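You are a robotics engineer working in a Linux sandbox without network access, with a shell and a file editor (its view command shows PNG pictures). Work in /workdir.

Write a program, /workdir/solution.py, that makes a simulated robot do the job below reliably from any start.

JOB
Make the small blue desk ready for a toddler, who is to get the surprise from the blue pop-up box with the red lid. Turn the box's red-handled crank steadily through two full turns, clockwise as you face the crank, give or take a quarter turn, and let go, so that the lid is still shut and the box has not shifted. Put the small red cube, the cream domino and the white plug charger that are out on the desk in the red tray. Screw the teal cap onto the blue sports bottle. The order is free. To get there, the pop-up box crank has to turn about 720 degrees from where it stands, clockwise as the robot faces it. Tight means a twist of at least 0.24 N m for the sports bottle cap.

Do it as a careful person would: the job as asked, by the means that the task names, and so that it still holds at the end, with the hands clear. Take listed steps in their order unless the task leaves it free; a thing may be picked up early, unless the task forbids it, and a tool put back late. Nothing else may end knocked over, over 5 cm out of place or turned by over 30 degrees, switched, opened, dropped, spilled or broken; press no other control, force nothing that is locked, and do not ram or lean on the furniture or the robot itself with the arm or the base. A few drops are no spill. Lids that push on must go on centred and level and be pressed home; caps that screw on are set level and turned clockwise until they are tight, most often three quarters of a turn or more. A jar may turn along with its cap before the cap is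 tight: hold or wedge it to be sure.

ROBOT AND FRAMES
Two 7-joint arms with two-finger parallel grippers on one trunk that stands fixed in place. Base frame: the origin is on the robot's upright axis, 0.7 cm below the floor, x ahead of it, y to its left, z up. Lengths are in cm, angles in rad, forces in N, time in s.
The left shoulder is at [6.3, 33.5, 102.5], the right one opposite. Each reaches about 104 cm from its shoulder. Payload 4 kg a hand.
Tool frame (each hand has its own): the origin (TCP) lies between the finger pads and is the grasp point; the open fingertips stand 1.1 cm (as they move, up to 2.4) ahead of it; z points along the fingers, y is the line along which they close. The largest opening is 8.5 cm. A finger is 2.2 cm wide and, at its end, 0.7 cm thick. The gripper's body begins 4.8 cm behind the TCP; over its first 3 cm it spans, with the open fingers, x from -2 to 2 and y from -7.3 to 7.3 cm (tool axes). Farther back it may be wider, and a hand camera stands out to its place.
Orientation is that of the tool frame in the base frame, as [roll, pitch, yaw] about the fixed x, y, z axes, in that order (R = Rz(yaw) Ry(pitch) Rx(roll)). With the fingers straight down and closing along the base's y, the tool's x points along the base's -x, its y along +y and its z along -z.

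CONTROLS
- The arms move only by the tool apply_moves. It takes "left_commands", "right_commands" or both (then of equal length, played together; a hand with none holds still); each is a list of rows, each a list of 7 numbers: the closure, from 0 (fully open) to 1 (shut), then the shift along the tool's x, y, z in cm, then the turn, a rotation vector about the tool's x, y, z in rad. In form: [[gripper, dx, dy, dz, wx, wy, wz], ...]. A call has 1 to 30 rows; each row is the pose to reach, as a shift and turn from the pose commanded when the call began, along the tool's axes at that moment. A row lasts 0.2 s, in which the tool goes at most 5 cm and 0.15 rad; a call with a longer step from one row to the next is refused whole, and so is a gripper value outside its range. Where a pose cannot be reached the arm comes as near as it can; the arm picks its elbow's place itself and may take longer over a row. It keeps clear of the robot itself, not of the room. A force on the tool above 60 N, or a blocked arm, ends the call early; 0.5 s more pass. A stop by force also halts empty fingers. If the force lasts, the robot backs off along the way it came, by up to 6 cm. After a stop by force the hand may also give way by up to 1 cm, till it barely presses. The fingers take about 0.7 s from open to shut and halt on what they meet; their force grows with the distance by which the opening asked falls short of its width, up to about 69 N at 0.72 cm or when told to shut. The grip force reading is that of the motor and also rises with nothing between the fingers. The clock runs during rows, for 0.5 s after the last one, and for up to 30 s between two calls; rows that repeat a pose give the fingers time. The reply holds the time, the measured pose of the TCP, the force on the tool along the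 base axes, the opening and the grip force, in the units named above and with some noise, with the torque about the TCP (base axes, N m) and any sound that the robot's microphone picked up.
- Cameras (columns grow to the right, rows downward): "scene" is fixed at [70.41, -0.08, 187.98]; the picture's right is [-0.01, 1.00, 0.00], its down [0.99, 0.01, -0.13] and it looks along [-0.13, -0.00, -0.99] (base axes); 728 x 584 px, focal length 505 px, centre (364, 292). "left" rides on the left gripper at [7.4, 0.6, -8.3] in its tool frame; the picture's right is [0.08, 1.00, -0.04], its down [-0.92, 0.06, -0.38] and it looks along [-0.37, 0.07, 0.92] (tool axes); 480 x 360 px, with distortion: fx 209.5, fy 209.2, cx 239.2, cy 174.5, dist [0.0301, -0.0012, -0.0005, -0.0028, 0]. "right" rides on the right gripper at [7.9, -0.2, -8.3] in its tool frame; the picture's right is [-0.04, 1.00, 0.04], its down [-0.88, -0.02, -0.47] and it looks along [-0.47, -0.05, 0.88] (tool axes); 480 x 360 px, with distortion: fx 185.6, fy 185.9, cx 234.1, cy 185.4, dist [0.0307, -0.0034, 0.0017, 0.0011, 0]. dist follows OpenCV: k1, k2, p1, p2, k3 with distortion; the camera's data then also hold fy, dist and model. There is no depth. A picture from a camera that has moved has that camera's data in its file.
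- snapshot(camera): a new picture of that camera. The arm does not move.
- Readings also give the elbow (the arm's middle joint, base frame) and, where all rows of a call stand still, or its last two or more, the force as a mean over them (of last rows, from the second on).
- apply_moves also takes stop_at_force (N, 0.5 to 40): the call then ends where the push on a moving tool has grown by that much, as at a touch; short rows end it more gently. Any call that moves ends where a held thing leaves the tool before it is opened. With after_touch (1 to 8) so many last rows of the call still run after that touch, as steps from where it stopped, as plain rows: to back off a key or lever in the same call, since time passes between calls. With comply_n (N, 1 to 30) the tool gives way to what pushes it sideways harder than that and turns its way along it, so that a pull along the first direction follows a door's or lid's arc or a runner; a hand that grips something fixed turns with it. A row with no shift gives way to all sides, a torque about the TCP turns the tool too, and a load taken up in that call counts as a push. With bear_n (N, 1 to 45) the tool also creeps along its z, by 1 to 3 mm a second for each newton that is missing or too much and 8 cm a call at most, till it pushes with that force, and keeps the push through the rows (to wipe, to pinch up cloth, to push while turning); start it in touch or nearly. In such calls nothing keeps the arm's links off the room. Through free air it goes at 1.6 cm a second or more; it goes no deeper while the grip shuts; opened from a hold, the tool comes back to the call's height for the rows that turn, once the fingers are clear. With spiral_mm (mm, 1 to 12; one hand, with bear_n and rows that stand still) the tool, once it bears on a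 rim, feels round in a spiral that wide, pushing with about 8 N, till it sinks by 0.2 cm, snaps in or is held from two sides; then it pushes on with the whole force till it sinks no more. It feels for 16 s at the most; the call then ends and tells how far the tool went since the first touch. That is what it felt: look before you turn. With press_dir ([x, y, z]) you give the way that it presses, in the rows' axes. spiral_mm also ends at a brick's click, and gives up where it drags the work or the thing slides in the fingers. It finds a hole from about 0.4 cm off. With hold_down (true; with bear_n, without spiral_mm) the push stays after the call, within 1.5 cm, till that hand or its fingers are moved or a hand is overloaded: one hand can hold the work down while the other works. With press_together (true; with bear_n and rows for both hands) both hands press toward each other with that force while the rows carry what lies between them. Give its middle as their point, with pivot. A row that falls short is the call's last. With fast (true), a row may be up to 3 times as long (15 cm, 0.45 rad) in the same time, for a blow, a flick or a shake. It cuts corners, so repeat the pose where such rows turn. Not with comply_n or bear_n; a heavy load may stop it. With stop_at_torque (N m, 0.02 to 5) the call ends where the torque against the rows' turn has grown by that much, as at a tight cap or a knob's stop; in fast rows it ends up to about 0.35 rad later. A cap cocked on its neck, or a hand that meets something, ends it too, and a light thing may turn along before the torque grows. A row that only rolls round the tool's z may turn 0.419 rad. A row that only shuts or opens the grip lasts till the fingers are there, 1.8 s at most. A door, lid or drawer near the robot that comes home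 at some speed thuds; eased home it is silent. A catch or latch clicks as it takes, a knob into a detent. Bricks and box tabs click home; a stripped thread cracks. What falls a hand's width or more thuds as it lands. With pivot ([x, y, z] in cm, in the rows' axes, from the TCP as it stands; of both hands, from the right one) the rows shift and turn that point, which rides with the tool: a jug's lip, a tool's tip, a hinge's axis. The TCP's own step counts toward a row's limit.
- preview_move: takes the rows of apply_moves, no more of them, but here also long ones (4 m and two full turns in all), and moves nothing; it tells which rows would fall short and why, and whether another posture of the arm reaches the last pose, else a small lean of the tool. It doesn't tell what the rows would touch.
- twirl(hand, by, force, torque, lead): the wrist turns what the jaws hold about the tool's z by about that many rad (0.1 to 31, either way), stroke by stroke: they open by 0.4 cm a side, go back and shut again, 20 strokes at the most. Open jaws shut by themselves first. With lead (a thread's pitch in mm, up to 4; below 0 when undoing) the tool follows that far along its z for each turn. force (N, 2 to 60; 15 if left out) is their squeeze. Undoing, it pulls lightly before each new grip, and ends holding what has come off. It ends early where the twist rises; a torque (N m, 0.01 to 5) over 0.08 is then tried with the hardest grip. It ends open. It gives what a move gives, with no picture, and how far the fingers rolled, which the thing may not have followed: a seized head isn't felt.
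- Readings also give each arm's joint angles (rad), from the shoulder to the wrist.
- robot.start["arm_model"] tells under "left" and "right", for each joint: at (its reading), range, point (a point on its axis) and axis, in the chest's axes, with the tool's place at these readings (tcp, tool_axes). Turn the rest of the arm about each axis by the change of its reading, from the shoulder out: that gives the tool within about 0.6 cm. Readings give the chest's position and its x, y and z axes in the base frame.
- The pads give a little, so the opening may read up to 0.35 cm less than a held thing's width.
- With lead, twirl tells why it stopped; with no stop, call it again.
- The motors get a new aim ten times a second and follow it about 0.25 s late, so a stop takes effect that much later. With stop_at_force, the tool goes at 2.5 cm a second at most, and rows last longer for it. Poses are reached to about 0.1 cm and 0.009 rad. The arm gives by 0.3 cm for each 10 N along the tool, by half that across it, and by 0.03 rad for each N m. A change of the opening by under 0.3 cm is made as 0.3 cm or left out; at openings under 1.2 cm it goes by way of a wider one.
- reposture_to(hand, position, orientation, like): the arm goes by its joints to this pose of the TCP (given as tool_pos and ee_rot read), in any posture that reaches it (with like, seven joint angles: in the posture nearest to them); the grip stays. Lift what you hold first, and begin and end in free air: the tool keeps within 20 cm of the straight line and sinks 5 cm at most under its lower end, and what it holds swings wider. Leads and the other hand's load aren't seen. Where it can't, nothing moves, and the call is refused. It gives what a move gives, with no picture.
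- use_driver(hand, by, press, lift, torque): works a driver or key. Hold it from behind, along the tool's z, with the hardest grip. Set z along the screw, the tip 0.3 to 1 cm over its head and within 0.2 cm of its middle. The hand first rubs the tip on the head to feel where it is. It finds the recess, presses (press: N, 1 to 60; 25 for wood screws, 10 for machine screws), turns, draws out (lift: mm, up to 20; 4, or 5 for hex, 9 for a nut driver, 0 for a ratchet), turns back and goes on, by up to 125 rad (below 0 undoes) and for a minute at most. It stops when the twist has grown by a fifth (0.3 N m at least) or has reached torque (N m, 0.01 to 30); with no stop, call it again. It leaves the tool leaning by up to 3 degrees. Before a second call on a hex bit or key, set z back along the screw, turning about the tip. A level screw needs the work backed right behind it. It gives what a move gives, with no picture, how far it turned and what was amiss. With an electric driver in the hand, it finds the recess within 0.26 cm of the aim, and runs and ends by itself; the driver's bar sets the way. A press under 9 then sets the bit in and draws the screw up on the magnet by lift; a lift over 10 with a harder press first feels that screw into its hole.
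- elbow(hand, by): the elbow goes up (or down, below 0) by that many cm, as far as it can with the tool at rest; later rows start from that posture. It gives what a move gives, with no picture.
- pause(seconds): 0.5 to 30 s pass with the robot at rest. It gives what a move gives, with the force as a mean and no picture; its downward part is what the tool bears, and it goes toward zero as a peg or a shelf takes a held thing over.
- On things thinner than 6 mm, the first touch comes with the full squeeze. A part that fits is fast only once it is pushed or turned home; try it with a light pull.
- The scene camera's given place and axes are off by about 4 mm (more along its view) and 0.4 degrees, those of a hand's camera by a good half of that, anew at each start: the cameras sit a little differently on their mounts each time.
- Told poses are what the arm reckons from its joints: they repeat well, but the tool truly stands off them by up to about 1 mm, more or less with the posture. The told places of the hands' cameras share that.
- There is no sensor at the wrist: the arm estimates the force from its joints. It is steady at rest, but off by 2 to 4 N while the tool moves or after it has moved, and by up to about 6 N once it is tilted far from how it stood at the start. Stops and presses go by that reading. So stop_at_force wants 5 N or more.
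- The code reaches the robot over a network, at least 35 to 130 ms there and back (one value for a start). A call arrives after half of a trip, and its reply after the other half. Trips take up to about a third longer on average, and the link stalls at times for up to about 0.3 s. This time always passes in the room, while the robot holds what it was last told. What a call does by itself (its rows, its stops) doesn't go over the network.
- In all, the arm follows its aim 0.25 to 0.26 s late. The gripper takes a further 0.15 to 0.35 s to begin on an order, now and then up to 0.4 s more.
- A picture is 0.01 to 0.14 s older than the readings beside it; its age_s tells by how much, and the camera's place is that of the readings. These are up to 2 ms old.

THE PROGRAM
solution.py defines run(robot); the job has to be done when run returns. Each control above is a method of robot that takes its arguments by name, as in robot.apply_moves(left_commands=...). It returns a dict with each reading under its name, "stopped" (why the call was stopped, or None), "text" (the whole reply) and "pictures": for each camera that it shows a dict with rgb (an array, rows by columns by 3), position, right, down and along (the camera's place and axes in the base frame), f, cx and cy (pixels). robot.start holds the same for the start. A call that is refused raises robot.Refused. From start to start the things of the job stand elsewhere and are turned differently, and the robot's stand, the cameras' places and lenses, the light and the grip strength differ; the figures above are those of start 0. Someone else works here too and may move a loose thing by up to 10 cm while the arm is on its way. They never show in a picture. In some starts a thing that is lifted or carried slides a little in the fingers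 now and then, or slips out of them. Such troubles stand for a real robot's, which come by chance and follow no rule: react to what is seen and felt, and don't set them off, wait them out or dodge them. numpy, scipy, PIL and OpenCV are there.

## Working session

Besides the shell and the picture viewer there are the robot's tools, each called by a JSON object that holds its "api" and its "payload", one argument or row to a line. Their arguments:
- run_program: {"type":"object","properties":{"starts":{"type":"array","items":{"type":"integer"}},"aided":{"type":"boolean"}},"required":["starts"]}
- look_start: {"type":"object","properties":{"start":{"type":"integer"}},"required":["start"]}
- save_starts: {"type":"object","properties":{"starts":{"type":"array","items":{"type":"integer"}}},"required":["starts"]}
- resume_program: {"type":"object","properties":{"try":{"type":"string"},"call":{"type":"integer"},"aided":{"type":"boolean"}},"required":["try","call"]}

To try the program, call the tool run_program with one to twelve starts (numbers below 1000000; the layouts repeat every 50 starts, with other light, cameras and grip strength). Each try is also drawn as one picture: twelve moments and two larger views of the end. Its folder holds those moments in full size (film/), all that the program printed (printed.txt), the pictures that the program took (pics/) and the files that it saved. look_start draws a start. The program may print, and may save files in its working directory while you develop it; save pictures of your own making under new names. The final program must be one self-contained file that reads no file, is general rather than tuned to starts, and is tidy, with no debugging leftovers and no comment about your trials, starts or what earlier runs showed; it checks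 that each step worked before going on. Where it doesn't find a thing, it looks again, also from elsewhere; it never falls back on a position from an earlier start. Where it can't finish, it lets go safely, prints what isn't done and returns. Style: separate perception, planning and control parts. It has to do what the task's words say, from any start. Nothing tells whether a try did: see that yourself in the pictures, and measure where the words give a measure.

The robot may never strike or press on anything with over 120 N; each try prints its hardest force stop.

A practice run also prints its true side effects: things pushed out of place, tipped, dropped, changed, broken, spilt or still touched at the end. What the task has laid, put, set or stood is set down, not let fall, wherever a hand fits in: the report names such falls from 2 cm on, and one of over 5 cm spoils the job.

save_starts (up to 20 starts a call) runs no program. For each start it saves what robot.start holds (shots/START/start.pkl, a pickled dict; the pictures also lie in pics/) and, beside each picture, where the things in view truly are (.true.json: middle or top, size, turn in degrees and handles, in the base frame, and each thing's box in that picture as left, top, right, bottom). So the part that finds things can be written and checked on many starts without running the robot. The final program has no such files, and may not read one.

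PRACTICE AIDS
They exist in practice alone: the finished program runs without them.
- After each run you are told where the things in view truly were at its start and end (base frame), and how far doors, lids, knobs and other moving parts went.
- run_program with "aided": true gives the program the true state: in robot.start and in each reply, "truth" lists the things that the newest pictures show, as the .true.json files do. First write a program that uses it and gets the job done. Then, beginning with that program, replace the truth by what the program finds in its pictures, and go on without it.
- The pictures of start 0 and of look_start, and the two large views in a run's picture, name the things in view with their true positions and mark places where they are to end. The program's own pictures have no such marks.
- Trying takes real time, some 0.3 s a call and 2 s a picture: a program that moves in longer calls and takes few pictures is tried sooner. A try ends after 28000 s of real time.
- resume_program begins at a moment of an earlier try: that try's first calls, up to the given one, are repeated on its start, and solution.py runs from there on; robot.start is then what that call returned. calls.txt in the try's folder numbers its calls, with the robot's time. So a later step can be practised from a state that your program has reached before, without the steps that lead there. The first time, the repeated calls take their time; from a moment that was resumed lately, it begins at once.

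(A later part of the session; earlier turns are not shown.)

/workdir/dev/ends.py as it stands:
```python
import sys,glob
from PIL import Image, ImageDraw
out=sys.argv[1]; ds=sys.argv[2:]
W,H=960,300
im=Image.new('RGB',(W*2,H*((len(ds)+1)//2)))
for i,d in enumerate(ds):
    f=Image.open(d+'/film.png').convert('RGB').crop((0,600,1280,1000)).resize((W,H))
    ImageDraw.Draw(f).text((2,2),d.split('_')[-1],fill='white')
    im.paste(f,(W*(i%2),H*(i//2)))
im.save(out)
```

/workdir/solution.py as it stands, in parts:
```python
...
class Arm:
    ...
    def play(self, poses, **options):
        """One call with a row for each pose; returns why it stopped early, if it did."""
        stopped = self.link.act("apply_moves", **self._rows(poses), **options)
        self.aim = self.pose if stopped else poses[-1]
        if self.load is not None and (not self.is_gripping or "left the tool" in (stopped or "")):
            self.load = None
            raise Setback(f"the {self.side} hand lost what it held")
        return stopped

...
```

View /workdir/v/ends043.png

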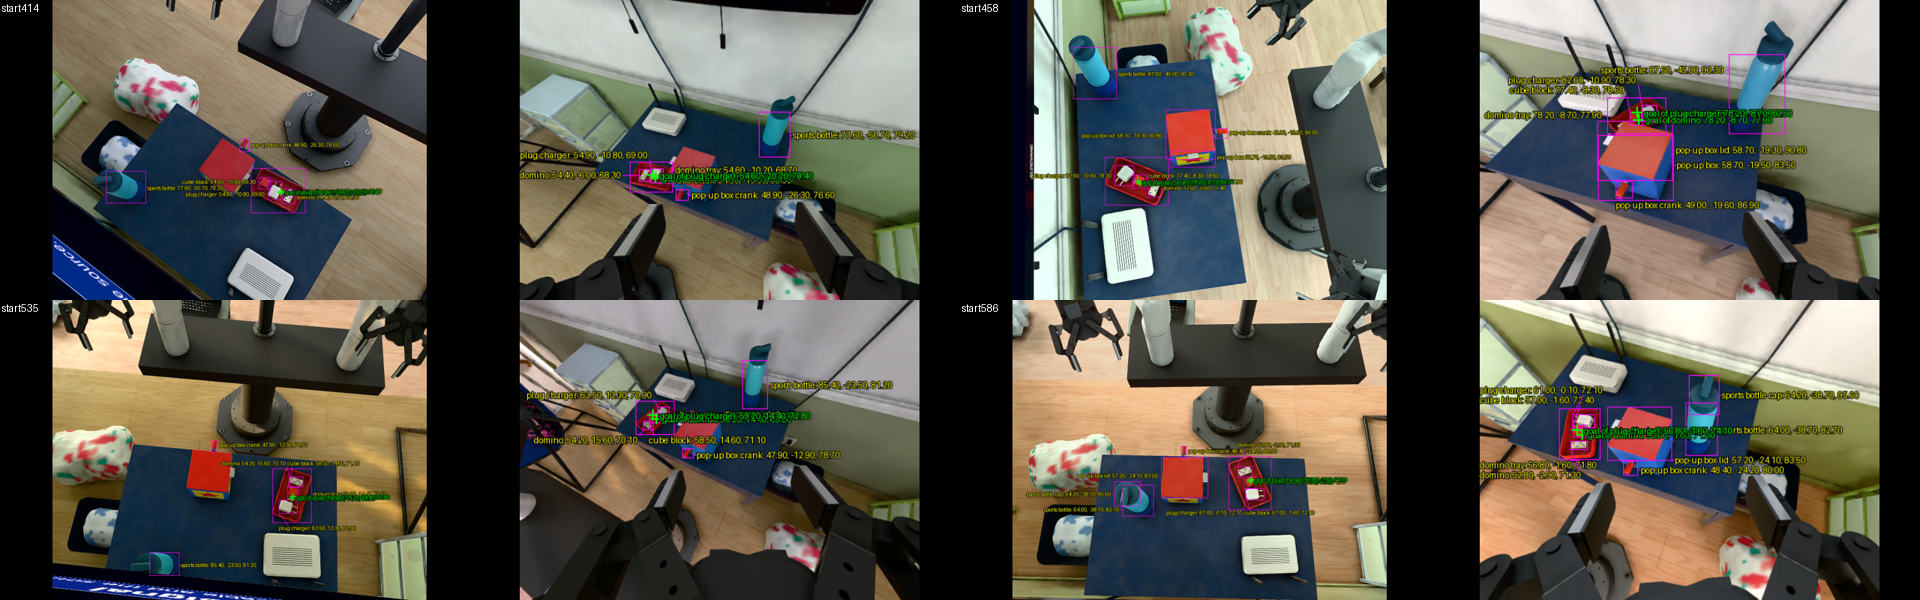

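{"api": "run_program", "payload": {
  "starts": [38,39,40,41,42,43,44,45,46,47,48,49]
}}

```text
start 38: the program ran to its end; ended at 525 s after 304 calls; force stops 0; side effects: none; picture: runs/044_start38/film.png
truly, at the start (base frame, cm): pop-up box crank middle [55.5, -16.5, 84.8], turned to 0.0 degrees (shut 0.0, open 360.0); cube block middle [81.1, -10.2, 76.2], turned 168.0 degrees; domino tray middle [62.9, 3.0, 76.0], turned 0.0 degrees; domino middle [71.4, 28.9, 75.1], turned -89.0 degrees; domino tray top [62.9, 3.0, 75.1], turned 0.0 degrees; plug charger middle [55.7, 26.1, 75.9], turned 105.0 degrees; sports bottle middle [84.6, -18.4, 87.5], turned -138.0 degrees; pop-up box lid middle [64.8, -15.4, 88.6], turned to 0.5 degrees (shut 0.0, open 115.0)
truly, at the end (base frame, cm): pop-up box crank middle [55.5, -16.6, 84.8], turned to 723.2 degrees (shut 0.0, open 360.0); cube block middle [62.1, 2.9, 76.7], turned 180.0 degrees; domino tray middle [62.9, 3.0, 76.0], turned 0.0 degrees; domino middle [57.1, 3.1, 75.5], turned -90.0 degrees; domino tray top [62.9, 3.0, 75.1], turned 0.0 degrees; plug charger middle [67.8, 3.1, 76.3], turned 90.0 degrees; sports bottle middle [84.6, -18.4, 87.5], turned -134.0 degrees; pop-up box lid middle [64.8, -15.4, 88.6], turned to 0.0 degrees (shut 0.0, open 115.0)
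truly, parts that move: pop-up box crank turns from 0 (shut) to 360 (open) degrees: 0 at the start, 0 to 723.2 on the way, 723.2 at the end; pop-up box lid turns from 0 (shut) to 115 (open) degrees: 0.5 at the start, 0 to 0.5 on the way, 0 at the end; small desk drawer slides from 0 (shut) to 313 (open) mm: 0 at the start, 0 to 0 on the way, 0 at the end; pop-up box frog slides from 0 (shut) to 104 (open) mm: 1.1 at the start, 1.1 to 1.1 on the way, 1.1 at the end
The desk is ready.

start 39: the program ran to its end; ended at 459 s after 252 calls; force stops 0; side effects: none; picture: runs/044_start39/film.png
truly, at the start (base frame, cm): pop-up box crank middle [48.8, 10.5, 78.6], turned to 0.0 degrees (shut 0.0, open 360.0); cube block middle [73.6, 14.9, 70.6], turned 3.0 degrees; domino tray middle [59.4, 31.8, 70.4], turned -161.0 degrees; domino middle [47.7, 45.2, 69.6], turned -3.0 degrees; domino tray top [59.4, 31.8, 69.6], turned -161.0 degrees; plug charger middle [57.1, 45.4, 70.4], turned -109.0 degrees; sports bottle middle [78.5, -6.4, 81.7], turned 123.0 degrees; pop-up box lid middle [57.6, 11.4, 82.2], turned to 0.5 degrees (shut 0.0, open 115.0); pop-up box middle [57.6, 11.2, 75.5], turned -175.0 degrees
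truly, at the end (base frame, cm): pop-up box crank middle [48.9, 10.9, 78.6], turned to 711.5 degrees (shut 0.0, open 360.0); cube block middle [60.8, 32.3, 71.0], turned 94.0 degrees; domino tray middle [59.4, 31.8, 70.4], turned -161.0 degrees; domino middle [65.0, 33.7, 70.0], turned -73.0 degrees; domino tray top [59.4, 31.8, 69.6], turned -161.0 degrees; plug charger middle [55.0, 30.4, 70.7], turned 123.0 degrees; sports bottle middle [78.6, -6.4, 81.7], turned 124.0 degrees
truly, parts that move: pop-up box crank turns from 0 (shut) to 360 (open) degrees: 0 at the start, 0 to 711.6 on the way, 711.5 at the end; pop-up box lid turns from 0 (shut) to 115 (open) degrees: 0.5 at the start, 0 to 0.5 on the way, 0 at the end; small desk drawer slides from 0 (shut) to 292 (open) mm: 0 at the start, 0 to 0 on the way, 0 at the end; pop-up box frog slides from 0 (shut) to 97 (open) mm: 1 at the start, 1 to 1 on the way, 1 at the end
The desk is ready.

start 40: the program ran to its end; ended at 587 s after 323 calls; force stops 0; side effects: none; picture: runs/044_start40/film.png
truly, at the start (base frame, cm): pop-up box crank middle [52.9, -5.7, 84.4], turned to 0.0 degrees (shut 0.0, open 360.0); cube block middle [75.7, 5.2, 75.9], turned 82.0 degrees; domino tray middle [61.6, 18.7, 75.7], turned 154.0 degrees; domino middle [68.4, 36.3, 74.8], turned -84.0 degrees; domino tray top [61.6, 18.7, 74.8], turned 154.0 degrees; plug charger middle [52.2, 35.2, 75.6], turned -86.0 degrees; sports bottle middle [86.1, -23.8, 86.7], turned -65.0 degrees; pop-up box lid middle [62.1, -4.9, 88.1], turned to 0.5 degrees (shut 0.0, open 115.0)
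truly, at the end (base frame, cm): pop-up box crank middle [53.0, -5.7, 84.4], turned to 720.4 degrees (shut 0.0, open 360.0); cube block middle [63.2, 18.2, 76.4], turned 154.0 degrees; domino tray middle [61.6, 18.8, 75.7], turned 154.0 degrees; domino middle [67.3, 16.1, 75.2], turned -118.0 degrees; domino tray top [61.6, 18.8, 74.8], turned 154.0 degrees; plug charger middle [57.3, 20.8, 76.1], turned 64.0 degrees; sports bottle middle [86.0, -23.9, 86.7], turned -63.0 degrees
truly, parts that move: pop-up box crank turns from 0 (shut) to 360 (open) degrees: 0 at the start, 0 to 720.4 on the way, 720.4 at the end; pop-up box lid turns from 0 (shut) to 115 (open) degrees: 0.5 at the start, 0 to 0.5 on the way, 0 at the end; small desk drawer slides from 0 (shut) to 309 (open) mm: 0 at the start, 0 to 0 on the way, 0 at the end; pop-up box frog slides from 0 (shut) to 103 (open) mm: 1.1 at the start, 1.1 to 1.1 on the way, 1.1 at the end
Setback in screwing the cap onto the bottle: the bottle slid in the fingers.
The desk is ready.

start 41: the program ran to its end; ended at 561 s after 310 calls; force stops 0; side effects: none; picture: runs/044_start41/film.png
truly, at the start (base frame, cm): pop-up box crank middle [48.2, -29.0, 82.8], turned to 0.0 degrees (shut 0.0, open 360.0); cube block middle [70.8, -23.8, 74.4], turned 3.0 degrees; domino tray middle [55.8, -5.9, 74.2], turned 121.0 degrees; domino middle [67.8, 12.1, 73.3], turned -169.0 degrees; domino tray top [55.8, -5.9, 73.3], turned 121.0 degrees; plug charger middle [71.2, -11.6, 74.1], turned 28.0 degrees; sports bottle middle [74.5, -35.8, 85.8], turned 61.0 degrees; pop-up box lid middle [57.5, -29.7, 86.6], turned to 0.5 degrees (shut 0.0, open 115.0); sports bottle cap middle [52.4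, -50.4, 75.6], turned -96.0 degrees; pop-up box middle [57.4, -29.9, 79.6], turned 174.0 degrees
truly, at the end (base frame, cm): pop-up box crank middle [48.4, -29.0, 82.8], turned to 721.4 degrees (shut 0.0, open 360.0); cube block middle [55.5, -5.3, 74.8], turned 31.0 degrees; domino tray middle [55.8, -5.9, 74.2], turned 121.0 degrees; domino middle [52.8, -1.3, 73.7], turned -149.0 degrees; domino tray top [55.8, -5.9, 73.3], turned 121.0 degrees; plug charger middle [58.2, -10.2, 74.5], turned 31.0 degrees; sports bottle middle [74.4, -36.0, 85.8], turned 59.0 degrees; pop-up box lid middle [57.6, -29.7, 86.6], turned to 0.0 degrees (shut 0.0, open 115.0); sports bottle cap middle [74.6, -35.8, 99.5], turned 48.0 degrees
truly, parts that move: pop-up box crank turns from 0 (shut) to 360 (open) degrees: 0 at the start, 0 to 721.4 on the way, 721.4 at the end; pop-up box lid turns from 0 (shut) to 115 (open) degrees: 0.5 at the start, 0 to 0.5 on the way, 0 at the end; small desk drawer slides from 0 (shut) to 309 (open) mm: 0 at the start, 0 to 0 on the way, 0 at the end; pop-up box frog slides from 0 (shut) to 103 (open) mm: 1.1 at the start, 1.1 to 1.1 on the way, 1.1 at the end
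The desk is ready.

start 42: the program ran to its end; ended at 578 s after 301 calls; force stops 0; side effects: none; picture: runs/044_start42/film.png
truly, at the start (base frame, cm): pop-up box crank middle [53.2, 6.8, 87.8], turned to 0.0 degrees (shut 0.0, open 360.0); cube block middle [90.2, 6.8, 79.1], turned 21.0 degrees; domino tray middle [56.6, 30.4, 78.8], turned 52.0 degrees; domino middle [69.8, 49.9, 77.9], turned 105.0 degrees; domino tray top [56.6, 30.4, 77.9], turned 52.0 degrees; plug charger middle [51.6, 49.0, 78.7], turned -44.0 degrees; sports bottle middle [95.2, -2.8, 90.3], turned -83.0 degrees; pop-up box lid middle [62.8, 8.1, 91.8], turned to 0.5 degrees (shut 0.0, open 115.0); pop-up box middle [62.8, 7.9, 84.4], turned -173.0 degrees; sports bottle cap middle [62.2, -14.0, 80.1], turned -83.0 degrees
truly, at the end (base frame, cm): pop-up box crank middle [53.2, 6.7, 87.8], turned to 721.7 degrees (shut 0.0, open 360.0); cube block middle [58.0, 31.8, 79.5], turned -38.0 degrees; domino tray middle [56.6, 30.4, 78.8], turned 52.0 degrees; domino middle [61.0, 35.8, 78.3], turned 142.0 degrees; domino tray top [56.6, 30.4, 77.9], turned 52.0 degrees; plug charger middle [53.7, 26.8, 79.2], turned -38.0 degrees; sports bottle middle [95.1, -2.7, 90.3], turned -82.0 degrees; pop-up box lid middle [62.8, 8.1, 91.7], turned to 0.0 degrees (shut 0.0, open 115.0)
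truly, parts that move: pop-up box crank turns from 0 (shut) to 360 (open) degrees: 0 at the start, 0 to 721.7 on the way, 721.7 at the end; pop-up box lid turns from 0 (shut) to 115 (open) degrees: 0.5 at the start, 0 to 0.5 on the way, 0 at the end; small desk drawer slides from 0 (shut) to 322 (open) mm: 0 at the start, 0 to 0 on the way, 0 at the end; pop-up box frog slides from 0 (shut) to 107 (open) mm: 1.1 at the start, 1.1 to 1.1 on the way, 1.1 at the end
The desk is ready.

start 43: the program ran to its end; ended at 565 s after 316 calls; force stops 0; side effects: none; picture: runs/044_start43/film.png
truly, at the start (base frame, cm): pop-up box crank middle [50.2, 4.2, 84.6], turned to 0.0 degrees (shut 0.0, open 360.0); cube block middle [73.2, 19.0, 76.1], turned -23.0 degrees; domino tray middle [55.7, 23.7, 75.9], turned -27.0 degrees; domino middle [68.5, 44.9, 75.0], turned -144.0 degrees; domino tray top [55.7, 23.7, 75.0], turned -27.0 degrees; plug charger middle [55.0, 44.6, 75.8], turned -159.0 degrees; sports bottle middle [80.6, 4.1, 87.4], turned 99.0 degrees; pop-up box lid middle [59.5, 5.0, 88.4], turned to 0.5 degrees (shut 0.0, open 115.0); pop-up box middle [59.5, 4.8, 81.3], turned -176.0 degrees; sports bottle cap middle [57.8, -16.3, 77.3], turned -86.0 degrees
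truly, at the end (base frame, cm): pop-up box crank middle [50.3, 4.2, 84.6], turned to 718.6 degrees (shut 0.0, open 360.0); cube block middle [55.8, 23.8, 76.6], turned -27.0 degrees; domino tray middle [55.7, 23.7, 75.9], turned -27.0 degrees; domino middle [51.8, 25.8, 75.4], turned -117.0 degrees; domino tray top [55.7, 23.7, 75.0], turned -27.0 degrees; plug charger middle [60.0, 21.5, 76.2], turned -117.0 degrees; sports bottle middle [80.6, 3.8, 87.4], turned 92.0 degrees
truly, parts that move: pop-up box crank turns from 0 (shut) to 360 (open) degrees: 0 at the start, 0 to 718.6 on the way, 718.6 at the end; pop-up box lid turns from 0 (shut) to 115 (open) degrees: 0.5 at the start, 0 to 0.5 on the way, 0 at the end; small desk drawer slides from 0 (shut) to 310 (open) mm: 0 at the start, 0 to 0 on the way, 0 at the end
Setback in putting the domino in the tray: the domino isn't where it was.
The desk is ready.

start 44: the program ran to its end; ended at 557 s after 324 calls; force stops 0; side effects: none; picture: runs/044_start44/film.png
truly, at the start (base frame, cm): pop-up box crank middle [53.3, -25.3, 74.6], turned to 0.0 degrees (shut 0.0, open 360.0); cube block middle [75.8, -27.3, 67.0], turned 87.0 degrees; domino tray middle [65.6, -8.8, 66.8], turned -165.0 degrees; domino middle [57.2, -2.2, 66.0], turned -80.0 degrees; domino tray top [65.6, -8.8, 66.0], turned -165.0 degrees; plug charger middle [74.3, 8.5, 66.7], turned 140.0 degrees; sports bottle middle [67.7, -41.3, 77.5], turned 179.0 degrees; pop-up box lid middle [61.6, -26.0, 78.0], turned to 0.5 degrees (shut 0.0, open 115.0); pop-up box middle [61.5, -26.2, 71.7], turned 174.0 degrees; sports bottle cap middle [56.9, -44.5, 68.2], turned -96.0 degrees
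truly, at the end (base frame, cm): pop-up box crank middle [53.3, -25.2, 74.6], turned to 717.1 degrees (shut 0.0, open 360.0); cube block middle [65.6, -8.7, 67.3], turned 106.0 degrees; domino tray middle [65.7, -8.8, 66.8], turned -165.0 degrees; domino middle [61.6, -9.6, 66.4], turned -74.0 degrees; domino tray top [65.7, -8.8, 66.0], turned -165.0 degrees; plug charger middle [69.8, -7.8, 67.1], turned 106.0 degrees; sports bottle middle [67.6, -41.4, 77.5], turned 179.0 degrees; sports bottle cap middle [67.8, -41.4, 90.1], turned -14.0 degrees
truly, parts that move: pop-up box crank turns from 0 (shut) to 360 (open) degrees: 0 at the start, 0 to 717.1 on the way, 717.1 at the end; pop-up box lid turns from 0 (shut) to 115 (open) degrees: 0.5 at the start, 0 to 0.5 on the way, 0 at the end; small desk drawer slides from 0 (shut) to 277 (open) mm: 0 at the start, 0 to 0 on the way, 0 at the end; pop-up box frog slides from 0 (shut) to 92 (open) mm: 1 at the start, 0.9 to 1 on the way, 1 at the end
Setback in screwing the cap onto the bottle: the bottle slid in the fingers.
The desk is ready.

start 45: the program ran to its end; ended at 443 s after 255 calls; force stops 0; side effects: none; picture: runs/044_start45/film.png
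truly, at the start (base frame, cm): pop-up box crank middle [47.7, 0.0, 84.3], turned to 0.0 degrees (shut 0.0, open 360.0); cube block middle [71.1, 7.4, 75.8], turned 15.0 degrees; domino tray middle [60.6, 20.9, 75.5], turned 38.0 degrees; domino middle [63.6, 40.3, 74.6], turned 108.0 degrees; domino tray top [60.6, 20.9, 74.6], turned 38.0 degrees; plug charger middle [47.3, 39.1, 75.5], turned -135.0 degrees; sports bottle middle [65.1, -13.2, 87.4], turned -8.0 degrees; pop-up box lid middle [57.1, 0.3, 88.2], turned to 0.5 degrees (shut 0.0, open 115.0); pop-up box middle [57.1, 0.1, 81.0], turned -179.0 degrees; sports bottle cap middle [54.2, -21.1, 77.0], turned -89.0 degrees
truly, at the end (base frame, cm): pop-up box crank middle [47.7, 0.1, 84.3], turned to 719.3 degrees (shut 0.0, open 360.0); cube block middle [61.3, 21.4, 76.2], turned 52.0 degrees; domino tray middle [60.7, 21.1, 75.5], turned 38.0 degrees; domino middle [65.2, 24.5, 75.1], turned 127.0 degrees; domino tray top [60.7, 21.1, 74.6], turned 38.0 degrees; plug charger middle [57.0, 18.0, 75.9], turned 143.0 degrees; sports bottle middle [64.9, -13.2, 87.4], turned -8.0 degrees; sports bottle cap middle [65.1, -13.2, 101.4], turned 5.0 degrees; pop-up box lid middle [57.1, 0.3, 88.1], turned to 0.0 degrees (shut 0.0, open 115.0)
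truly, parts that move: pop-up box crank turns from 0 (shut) to 360 (open) degrees: 0 at the start, 0 to 719.3 on the way, 719.3 at the end; pop-up box lid turns from 0 (shut) to 115 (open) degrees: 0.5 at the start, 0 to 0.5 on the way, 0 at the end; small desk drawer slides from 0 (shut) to 313 (open) mm: 0 at the start, 0 to 0 on the way, 0 at the end; pop-up box frog slides from 0 (shut) to 104 (open) mm: 1.1 at the start, 1.1 to 1.1 on the way, 1.1 at the end
The desk is ready.

start 46: the program ran to its end; ended at 445 s after 254 calls; force stops 0; side effects: none; picture: runs/044_start46/film.png
truly, at the start (base frame, cm): pop-up box crank middle [50.0, 4.7, 75.2], turned to 0.0 degrees (shut 0.0, open 360.0); cube block middle [58.2, 14.7, 67.6], turned -123.0 degrees; domino tray middle [62.0, 27.1, 67.4], turned 89.0 degrees; domino middle [66.5, 41.8, 66.6], turned 136.0 degrees; domino tray top [62.0, 27.1, 66.6], turned 89.0 degrees; plug charger middle [58.9, 40.8, 67.4], turned 139.0 degrees; sports bottle middle [67.6, -8.7, 78.0], turned -34.0 degrees; pop-up box lid middle [58.3, 4.8, 78.6], turned to 0.5 degrees (shut 0.0, open 115.0)
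truly, at the end (base frame, cm): pop-up box crank middle [50.1, 4.8, 75.2], turned to 717.9 degrees (shut 0.0, open 360.0); cube block middle [62.3, 27.6, 68.0], turned -91.0 degrees; domino tray middle [62.0, 27.1, 67.4], turned 89.0 degrees; domino middle [61.9, 31.4, 67.0], turned 179.0 degrees; domino tray top [62.0, 27.1, 66.6], turned 89.0 degrees; plug charger middle [62.0, 22.8, 67.7], turned -167.0 degrees; sports bottle middle [67.5, -8.9, 78.0], turned -35.0 degrees; sports bottle cap middle [67.6, -8.8, 90.5], turned 36.0 degrees
truly, parts that move: pop-up box crank turns from 0 (shut) to 360 (open) degrees: 0 at the start, 0 to 717.9 on the way, 717.9 at the end; pop-up box lid turns from 0 (shut) to 115 (open) degrees: 0.5 at the start, 0 to 0.5 on the way, 0 at the end; small desk drawer slides from 0 (shut) to 277 (open) mm: 0 at the start, 0 to 0 on the way, 0 at the end; white drawer tower third drawer slides from 0 (shut) to 173 (open) mm: 0 at the start, 0 to 0 on the way, 0 at the end; pop-up box frog slides from 0 (shut) to 92 (open) mm: 1 at the start, 0.9 to 1 on the way, 0.9 at the end
The desk is ready.

start 47: the program ran to its end; ended at 605 s after 304 calls; force stops 0; side effects: none; picture: runs/044_start47/film.png
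truly, at the start (base frame, cm): pop-up box crank middle [50.8, 13.4, 85.3], turned to 0.0 degrees (shut 0.0, open 360.0); cube block middle [70.0, 17.7, 76.7], turned 170.0 degrees; domino tray middle [57.5, 33.6, 76.4], turned 126.0 degrees; domino middle [71.2, 39.7, 75.5], turned 24.0 degrees; domino tray top [57.5, 33.6, 75.5], turned 126.0 degrees; plug charger middle [49.4, 52.6, 76.4], turned -27.0 degrees; sports bottle middle [94.2, 3.1, 87.9], turned -66.0 degrees; pop-up box lid middle [60.2, 14.4, 89.2], turned to 0.5 degrees (shut 0.0, open 115.0)
truly, at the end (base frame, cm): pop-up box crank middle [50.8, 13.6, 85.3], turned to 714.8 degrees (shut 0.0, open 360.0); cube block middle [57.2, 33.8, 77.1], turned -144.0 degrees; domino tray middle [57.7, 33.3, 76.4], turned 126.0 degrees; domino middle [54.4, 37.7, 76.0], turned 36.0 degrees; domino tray top [57.7, 33.3, 75.5], turned 126.0 degrees; plug charger middle [60.6, 29.1, 76.8], turned -145.0 degrees; sports bottle middle [94.3, 3.1, 87.9], turned -68.0 degrees
truly, parts that move: pop-up box crank turns from 0 (shut) to 360 (open) degrees: 0 at the start, 0 to 714.8 on the way, 714.8 at the end; pop-up box lid turns from 0 (shut) to 115 (open) degrees: 0.5 at the start, 0 to 0.5 on the way, 0 at the end; small desk drawer slides from 0 (shut) to 316 (open) mm: 0 at the start, 0 to 0 on the way, 0 at the end; pop-up box frog slides from 0 (shut) to 105 (open) mm: 1.1 at the start, 1.1 to 1.1 on the way, 1.1 at the end
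The desk is ready.

start 48: the program ran to its end; ended at 555 s after 306 calls; force stops 0; side effects: none; picture: runs/044_start48/film.png
truly, at the start (base frame, cm): pop-up box crank middle [50.7, -16.3, 79.0], turned to 0.0 degrees (shut 0.0, open 360.0); cube block middle [68.9, 11.3, 71.1], turned 165.0 degrees; domino tray middle [58.7, 14.9, 70.9], turned -80.0 degrees; domino middle [76.7, 23.9, 70.0], turned 171.0 degrees; domino tray top [58.7, 14.9, 70.0], turned -80.0 degrees; plug charger middle [55.1, -1.7, 70.8], turned -18.0 degrees; sports bottle middle [88.6, -36.1, 82.1], turned 105.0 degrees; pop-up box lid middle [59.5, -16.0, 82.6], turned to 0.5 degrees (shut 0.0, open 115.0); sports bottle cap middle [56.9, -35.8, 72.3], turned -89.0 degrees; pop-up box middle [59.5, -16.2, 76.0], turned -179.0 degrees
truly, at the end (base frame, cm): pop-up box crank middle [50.8, -16.4, 79.0], turned to 723.2 degrees (shut 0.0, open 360.0); cube block middle [58.8, 14.4, 71.5], turned 100.0 degrees; domino tray middle [58.7, 14.9, 70.9], turned -80.0 degrees; domino middle [60.1, 9.1, 70.4], turned 9.0 degrees; domino tray top [58.7, 14.9, 70.0], turned -80.0 degrees; plug charger middle [57.5, 19.4, 71.2], turned 10.0 degrees; sports bottle middle [88.8, -36.2, 82.1], turned 96.0 degrees; pop-up box lid middle [59.6, -16.0, 82.5], turned to 0.0 degrees (shut 0.0, open 115.0)
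truly, parts that move: pop-up box crank turns from 0 (shut) to 360 (open) degrees: 0 at the start, 0 to 723.2 on the way, 723.2 at the end; pop-up box lid turns from 0 (shut) to 115 (open) degrees: 0.5 at the start, 0 to 0.5 on the way, 0 at the end; small desk drawer slides from 0 (shut) to 291 (open) mm: 0 at the start, 0 to 0 on the way, 0 at the end; pop-up box frog slides from 0 (shut) to 97 (open) mm: 1 at the start, 1 to 1 on the way, 1 at the end
The desk is ready.

start 49: the program ran to its end; ended at 704 s after 389 calls; force stops 2, the hardest at 84 N; side effects: none; picture: runs/044_start49/film.png
truly, at the start (base frame, cm): pop-up box crank middle [48.9, -7.5, 79.0], turned to 0.0 degrees (shut 0.0, open 360.0); cube block middle [51.0, 8.2, 71.0], turned -121.0 degrees; domino tray middle [60.7, 16.9, 70.8], turned -179.0 degrees; domino middle [65.5, 3.6, 70.0], turned 25.0 degrees; domino tray top [60.7, 16.9, 70.0], turned -179.0 degrees; plug charger middle [62.6, 26.1, 70.7], turned 178.0 degrees; sports bottle middle [82.4, -33.3, 81.8], turned -46.0 degrees; pop-up box lid middle [57.5, -8.2, 82.5], turned to 0.5 degrees (shut 0.0, open 115.0)
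truly, at the end (base frame, cm): pop-up box crank middle [49.0, -7.5, 79.0], turned to 721.8 degrees (shut 0.0, open 360.0); cube block middle [60.6, 16.7, 71.3], turned 1.0 degrees; domino tray middle [60.7, 16.9, 70.8], turned -179.0 degrees; domino middle [56.1, 16.6, 70.4], turned 91.0 degrees; domino tray top [60.7, 16.9, 70.0], turned -179.0 degrees; plug charger middle [64.9, 16.7, 71.1], turned 76.0 degrees; sports bottle middle [82.4, -33.5, 81.8], turned -49.0 degrees
truly, parts that move: pop-up box crank turns from 0 (shut) to 360 (open) degrees: 0 at the start, 0 to 721.8 on the way, 721.8 at the end; pop-up box lid turns from 0 (shut) to 115 (open) degrees: 0.5 at the start, 0 to 0.5 on the way, 0 at the end; small desk drawer slides from 0 (shut) to 289 (open) mm: 0 at the start, 0 to 0 on the way, 0 at the end; pop-up box frog slides from 0 (shut) to 96 (open) mm: 1.5 at the start, 1 to 1.5 on the way, 1 at the end
Setback in screwing the cap onto the bottle: the bottle slid in the fingers.
Setback in screwing the cap onto the bottle: the cap's thread didn't catch.
The desk is ready.
```

```bash
cd /workdir && python3 dev/ends.py v/ends044a.png runs/044_start{38,39,40,41,42,43} && python3 dev/ends.py v/ends044b.png runs/044_start{44,45,46,47,48,49} && cat runs/044_start49/printed.txt && head -5 runs/044_start49/calls.txt && grep -n -i "stop\|force" runs/044_start49/calls.txt | cut -c1-220 | head -60
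```

```text
Setback in screwing the cap onto the bottle: the bottle slid in the fingers.
Setback in screwing the cap onto the bottle: the cap's thread didn't catch.
The desk is ready.
1 4.9 s reposture_to
2 8.8 s reposture_to
3 8.9 s snapshot
4 9.1 s snapshot
5 9.2 s snapshot
```

View /workdir/v/ends044a.png

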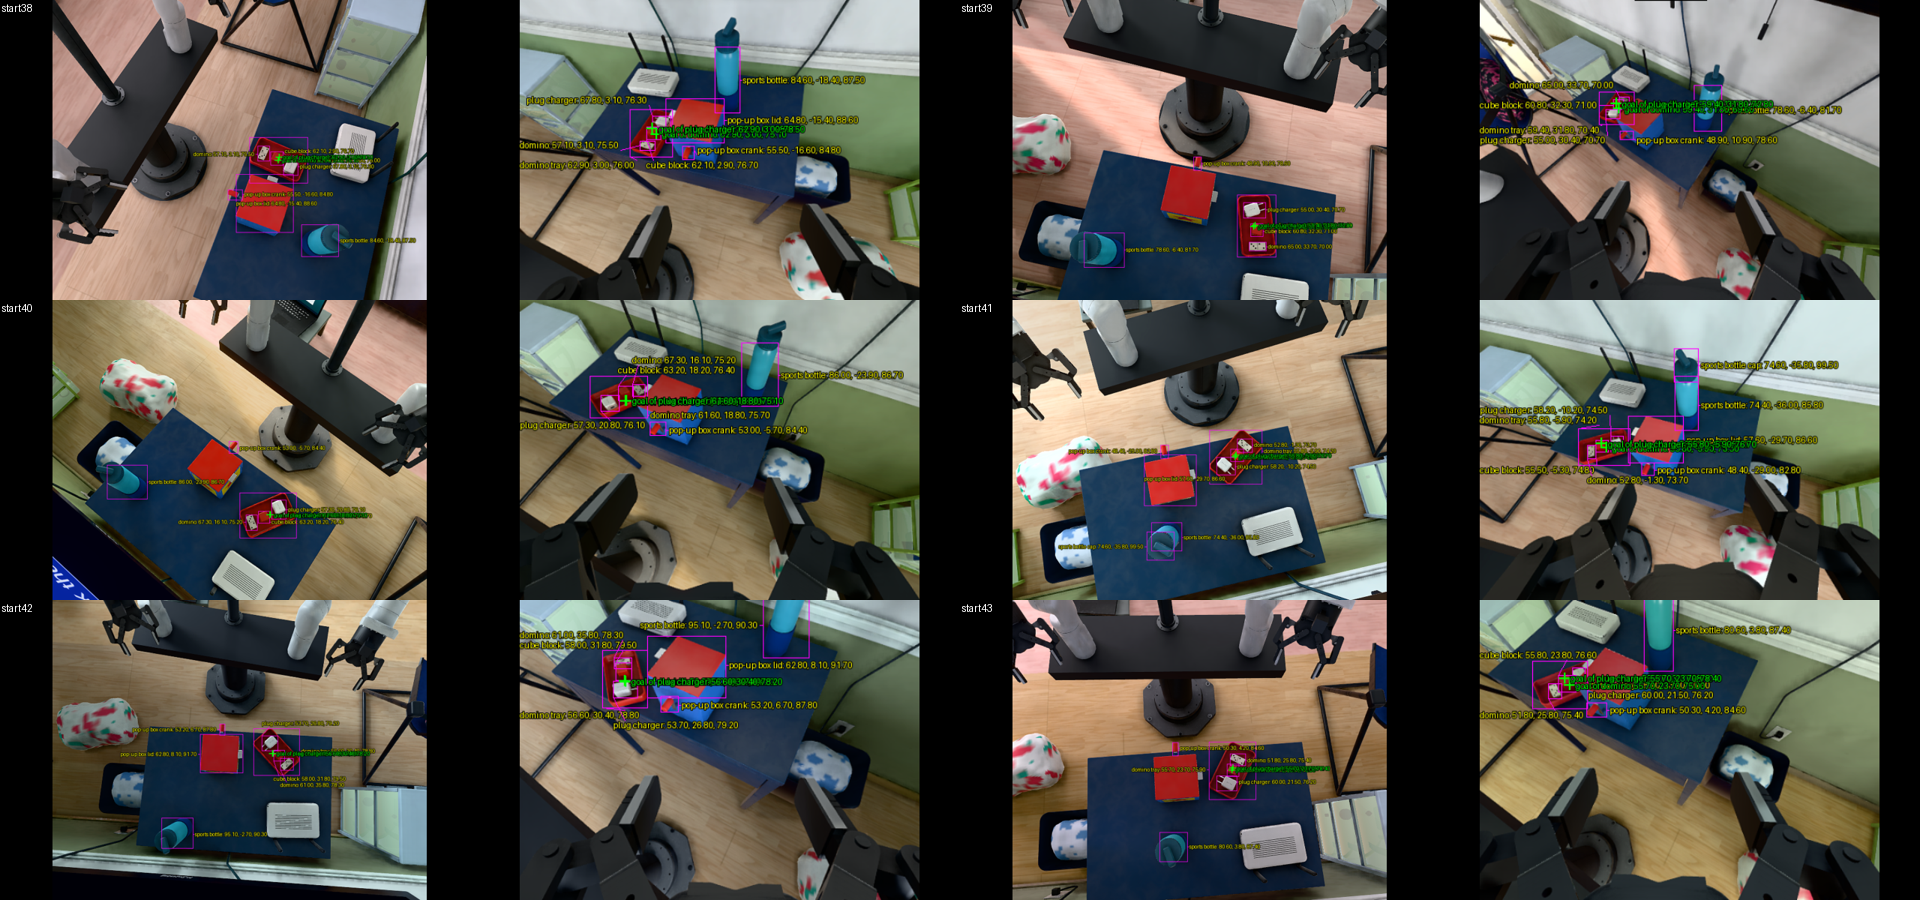

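View /workdir/v/ends044b.png

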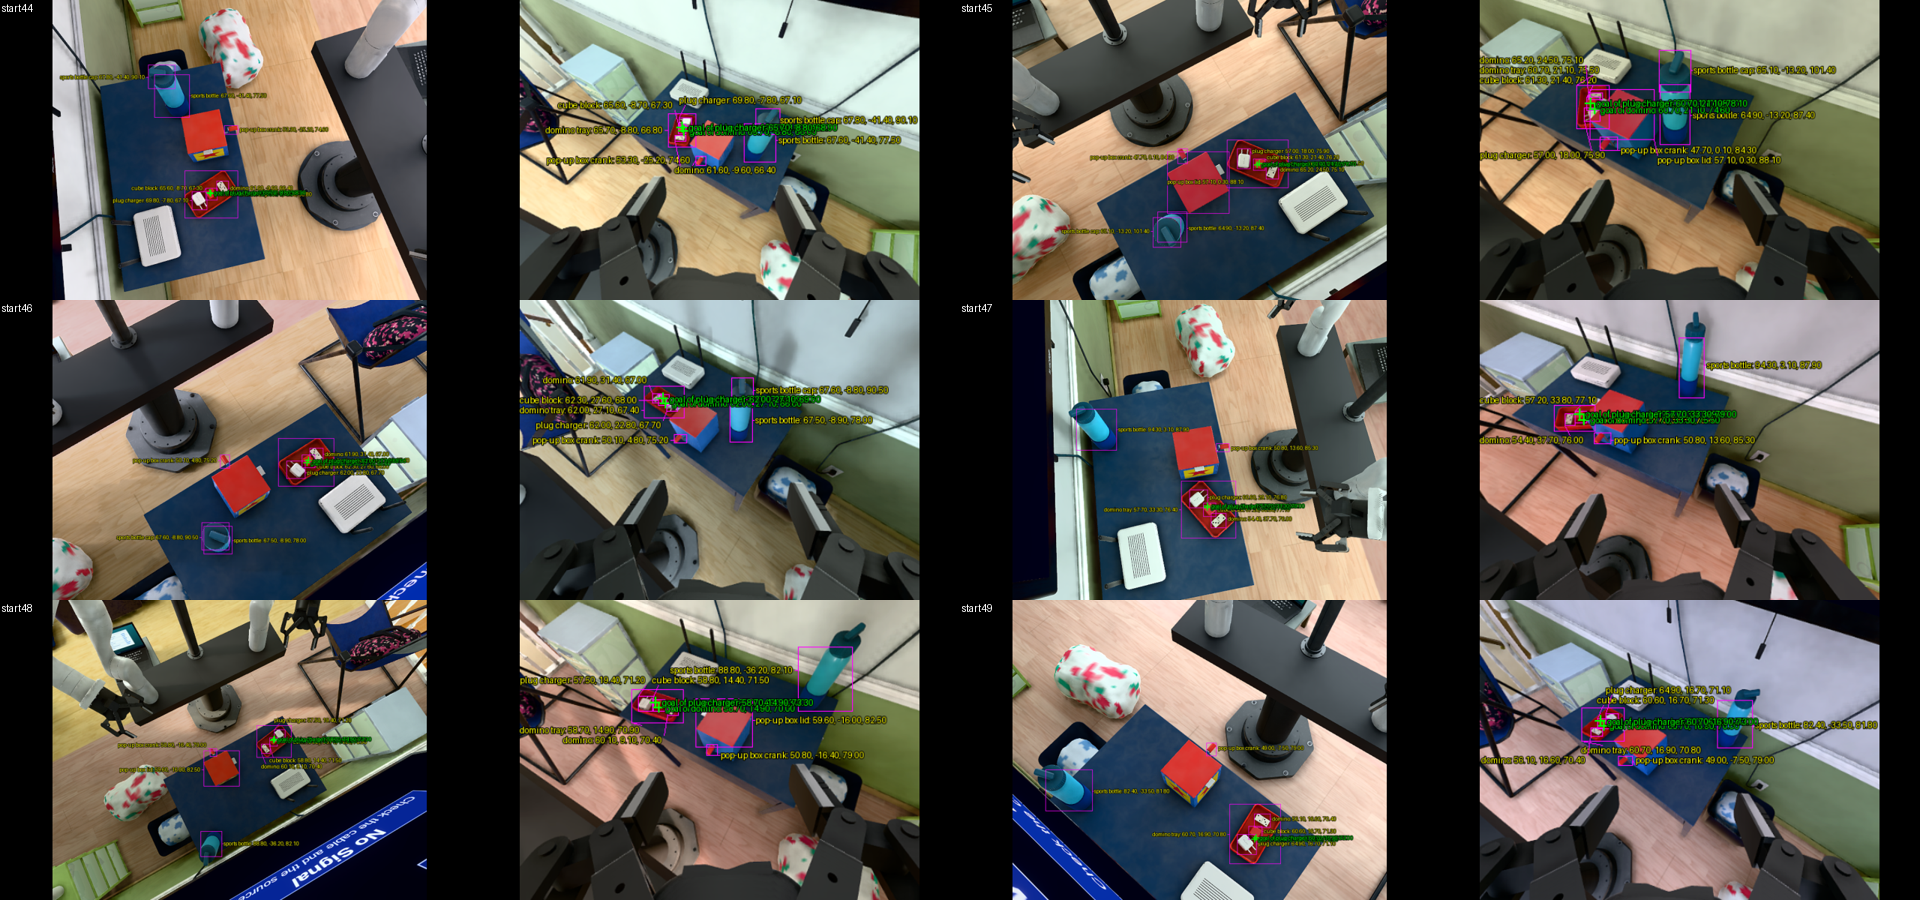

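View /workdir/runs/044_start49/film.png

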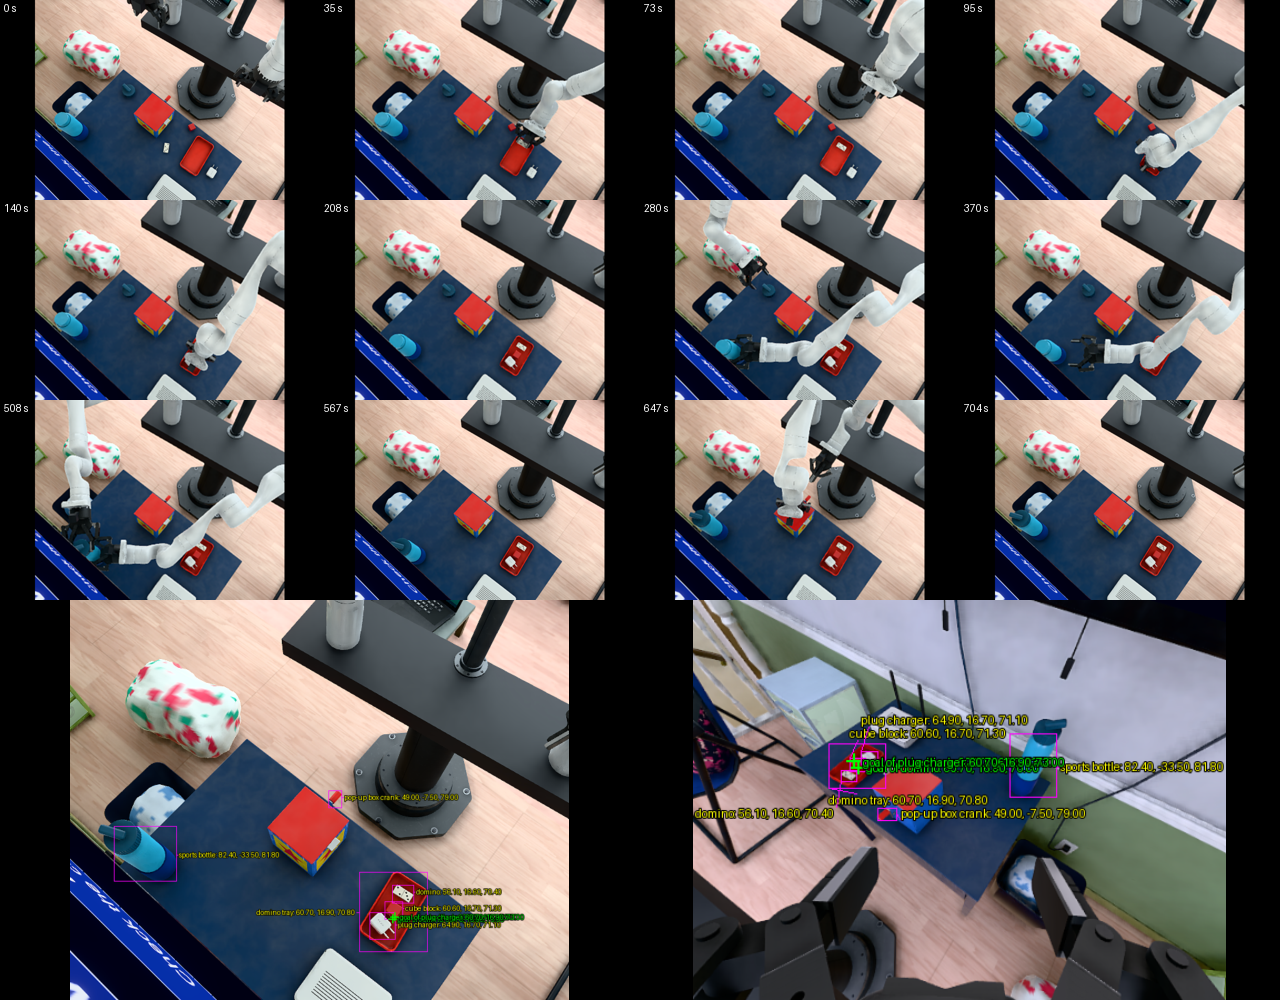

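```bash
cd /workdir && cp solution.py /tmp/solution_044.py && awk '$2>225 && $2<400' runs/044_start49/calls.txt | tr '\n' ';' | sed 's/apply_moves/m/g; s/ s / /g'; echo; ls runs/044_start49/pics | grep png | tr '\n' ' '; cat dev/lg.sh; cat dev/pc.py
```

```text
122 226.4 m;123 226.6 snapshot;124 229.2 m;125 231.3 m;126 231.4 snapshot;127 233.6 m;128 235.1 m;129 235.2 snapshot;130 237.3 m;131 239.1 m;132 241.4 m;133 241.6 preview_move;134 243.9 m;135 250.8 reposture_to;136 260.1 reposture_to;137 260.2 preview_move;138 263.8 m;139 263.9 snapshot;140 265.3 m;141 265.4 snapshot;142 268.2 m;143 270.2 m;144 272.4 m;145 275.4 reposture_to;146 275.6 preview_move;147 278.8 m;148 278.9 snapshot;149 279.8 m;150 283.4 m;151 285.3 m;152 287.0 m;153 287.2 preview_move;154 289.6 m;155 289.8 preview_move;156 290.7 m;157 290.8 snapshot;158 291.1 preview_move;159 292.3 m;160 292.4 snapshot;161 294.9 m;162 295.8 m;163 296.6 m;164 297.4 m;165 300.3 preview_move;166 302.5 m;167 302.6 snapshot;168 302.8 preview_move;169 304.0 m;170 304.1 snapshot;171 306.8 m;172 307.6 m;173 308.9 m;174 309.9 m;175 311.0 m;176 311.3 preview_move;177 317.6 m;178 317.8 preview_move;179 318.6 m;180 320.8 m;181 322.0 m;182 323.0 m;183 324.2 m;184 326.9 m;185 327.1 preview_move;186 330.9 m;187 338.9 reposture_to;188 341.2 m;189 341.4 preview_move;190 345.6 m;191 348.9 reposture_to;192 350.1 m;193 350.2 snapshot;194 350.4 snapshot;195 350.5 snapshot;196 365.7 reposture_to;197 365.9 preview_move;198 369.7 m;199 369.8 snapshot;200 371.4 m;201 371.5 snapshot;202 374.3 m;203 376.2 m;204 378.4 m;205 381.7 reposture_to;206 381.8 preview_move;207 385.2 m;208 385.3 snapshot;209 386.2 m;210 389.8 m;211 391.9 m;212 393.5 m;213 393.6 preview_move;214 396.1 m;215 397.6 elbow;216 397.8 preview_move;217 398.7 m;218 398.8 snapshot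;219 399.0 preview_move;
000_left.png 000_right.png 000_scene.png 004_scene.png 005_left.png 006_right.png 013_left.png 015_left.png 027_left.png 041_scene.png 042_left.png 043_right.png 050_left.png 052_left.png 064_left.png 077_scene.png 078_left.png 079_right.png 086_left.png 088_left.png 097_left.png 108_scene.png 109_left.png 110_right.png 115_right.png 117_right.png 121_right.png 126_right.png 128_right.png 130_right.png 139_scene.png 140_left.png 141_right.png 146_right.png 148_right.png 151_right.png 155_right.png 166_left.png 169_left.png 176_right.png 186_right.png 189_right.png 197_right.png 200_right.png 226_scene.png 227_left.png 228_right.png 233_left.png 235_left.png 242_right.png 253_right.png 256_right.png 363_scene.png 364_left.png 365_right.png 369_right.png 371_right.png 374_right.png 377_right.png 379_right.png 381_right.png 384_right.png 391_scene.png 392_left.png 393_right.png 403_left.png 404_right.png 411_left.png 413_left.png 415_left.png 417_left.png 420_left.png 432_scene.png 433_left.png 434_right.png #!/bin/bash
# usage: lg.sh run from to
awk -v a=$2 -v b=$3 '{n=($1 ~ /^[0-9]+$/)?$1:$2} n>=a && n<=b' /workdir/runs/$1/log.txt | sed -E 's/^ +//; s/ Tz [-0-9.]+ [-0-9.]+//; s/_try_travel<//; s/, / /g' | cut -c1-${4:-170}
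import sys,glob,re
def pics(run):
    calls=[int(l.split()[0]) for l in open(f'/workdir/runs/{run}/log.txt') if re.match(r'\s+\d+ snap',l)]
    fs=[f for f in sorted(glob.glob(f'/workdir/runs/{run}/pics/*.png'),key=lambda f:int(f.split('/')[-1].split('_')[0])) if not f.split('/')[-1].startswith('000')]
    return dict(zip(calls,fs))
if __name__=='__main__':
    p=pics(sys.argv[1]); print(*[p[int(c)] for c in sys.argv[2:]])
```

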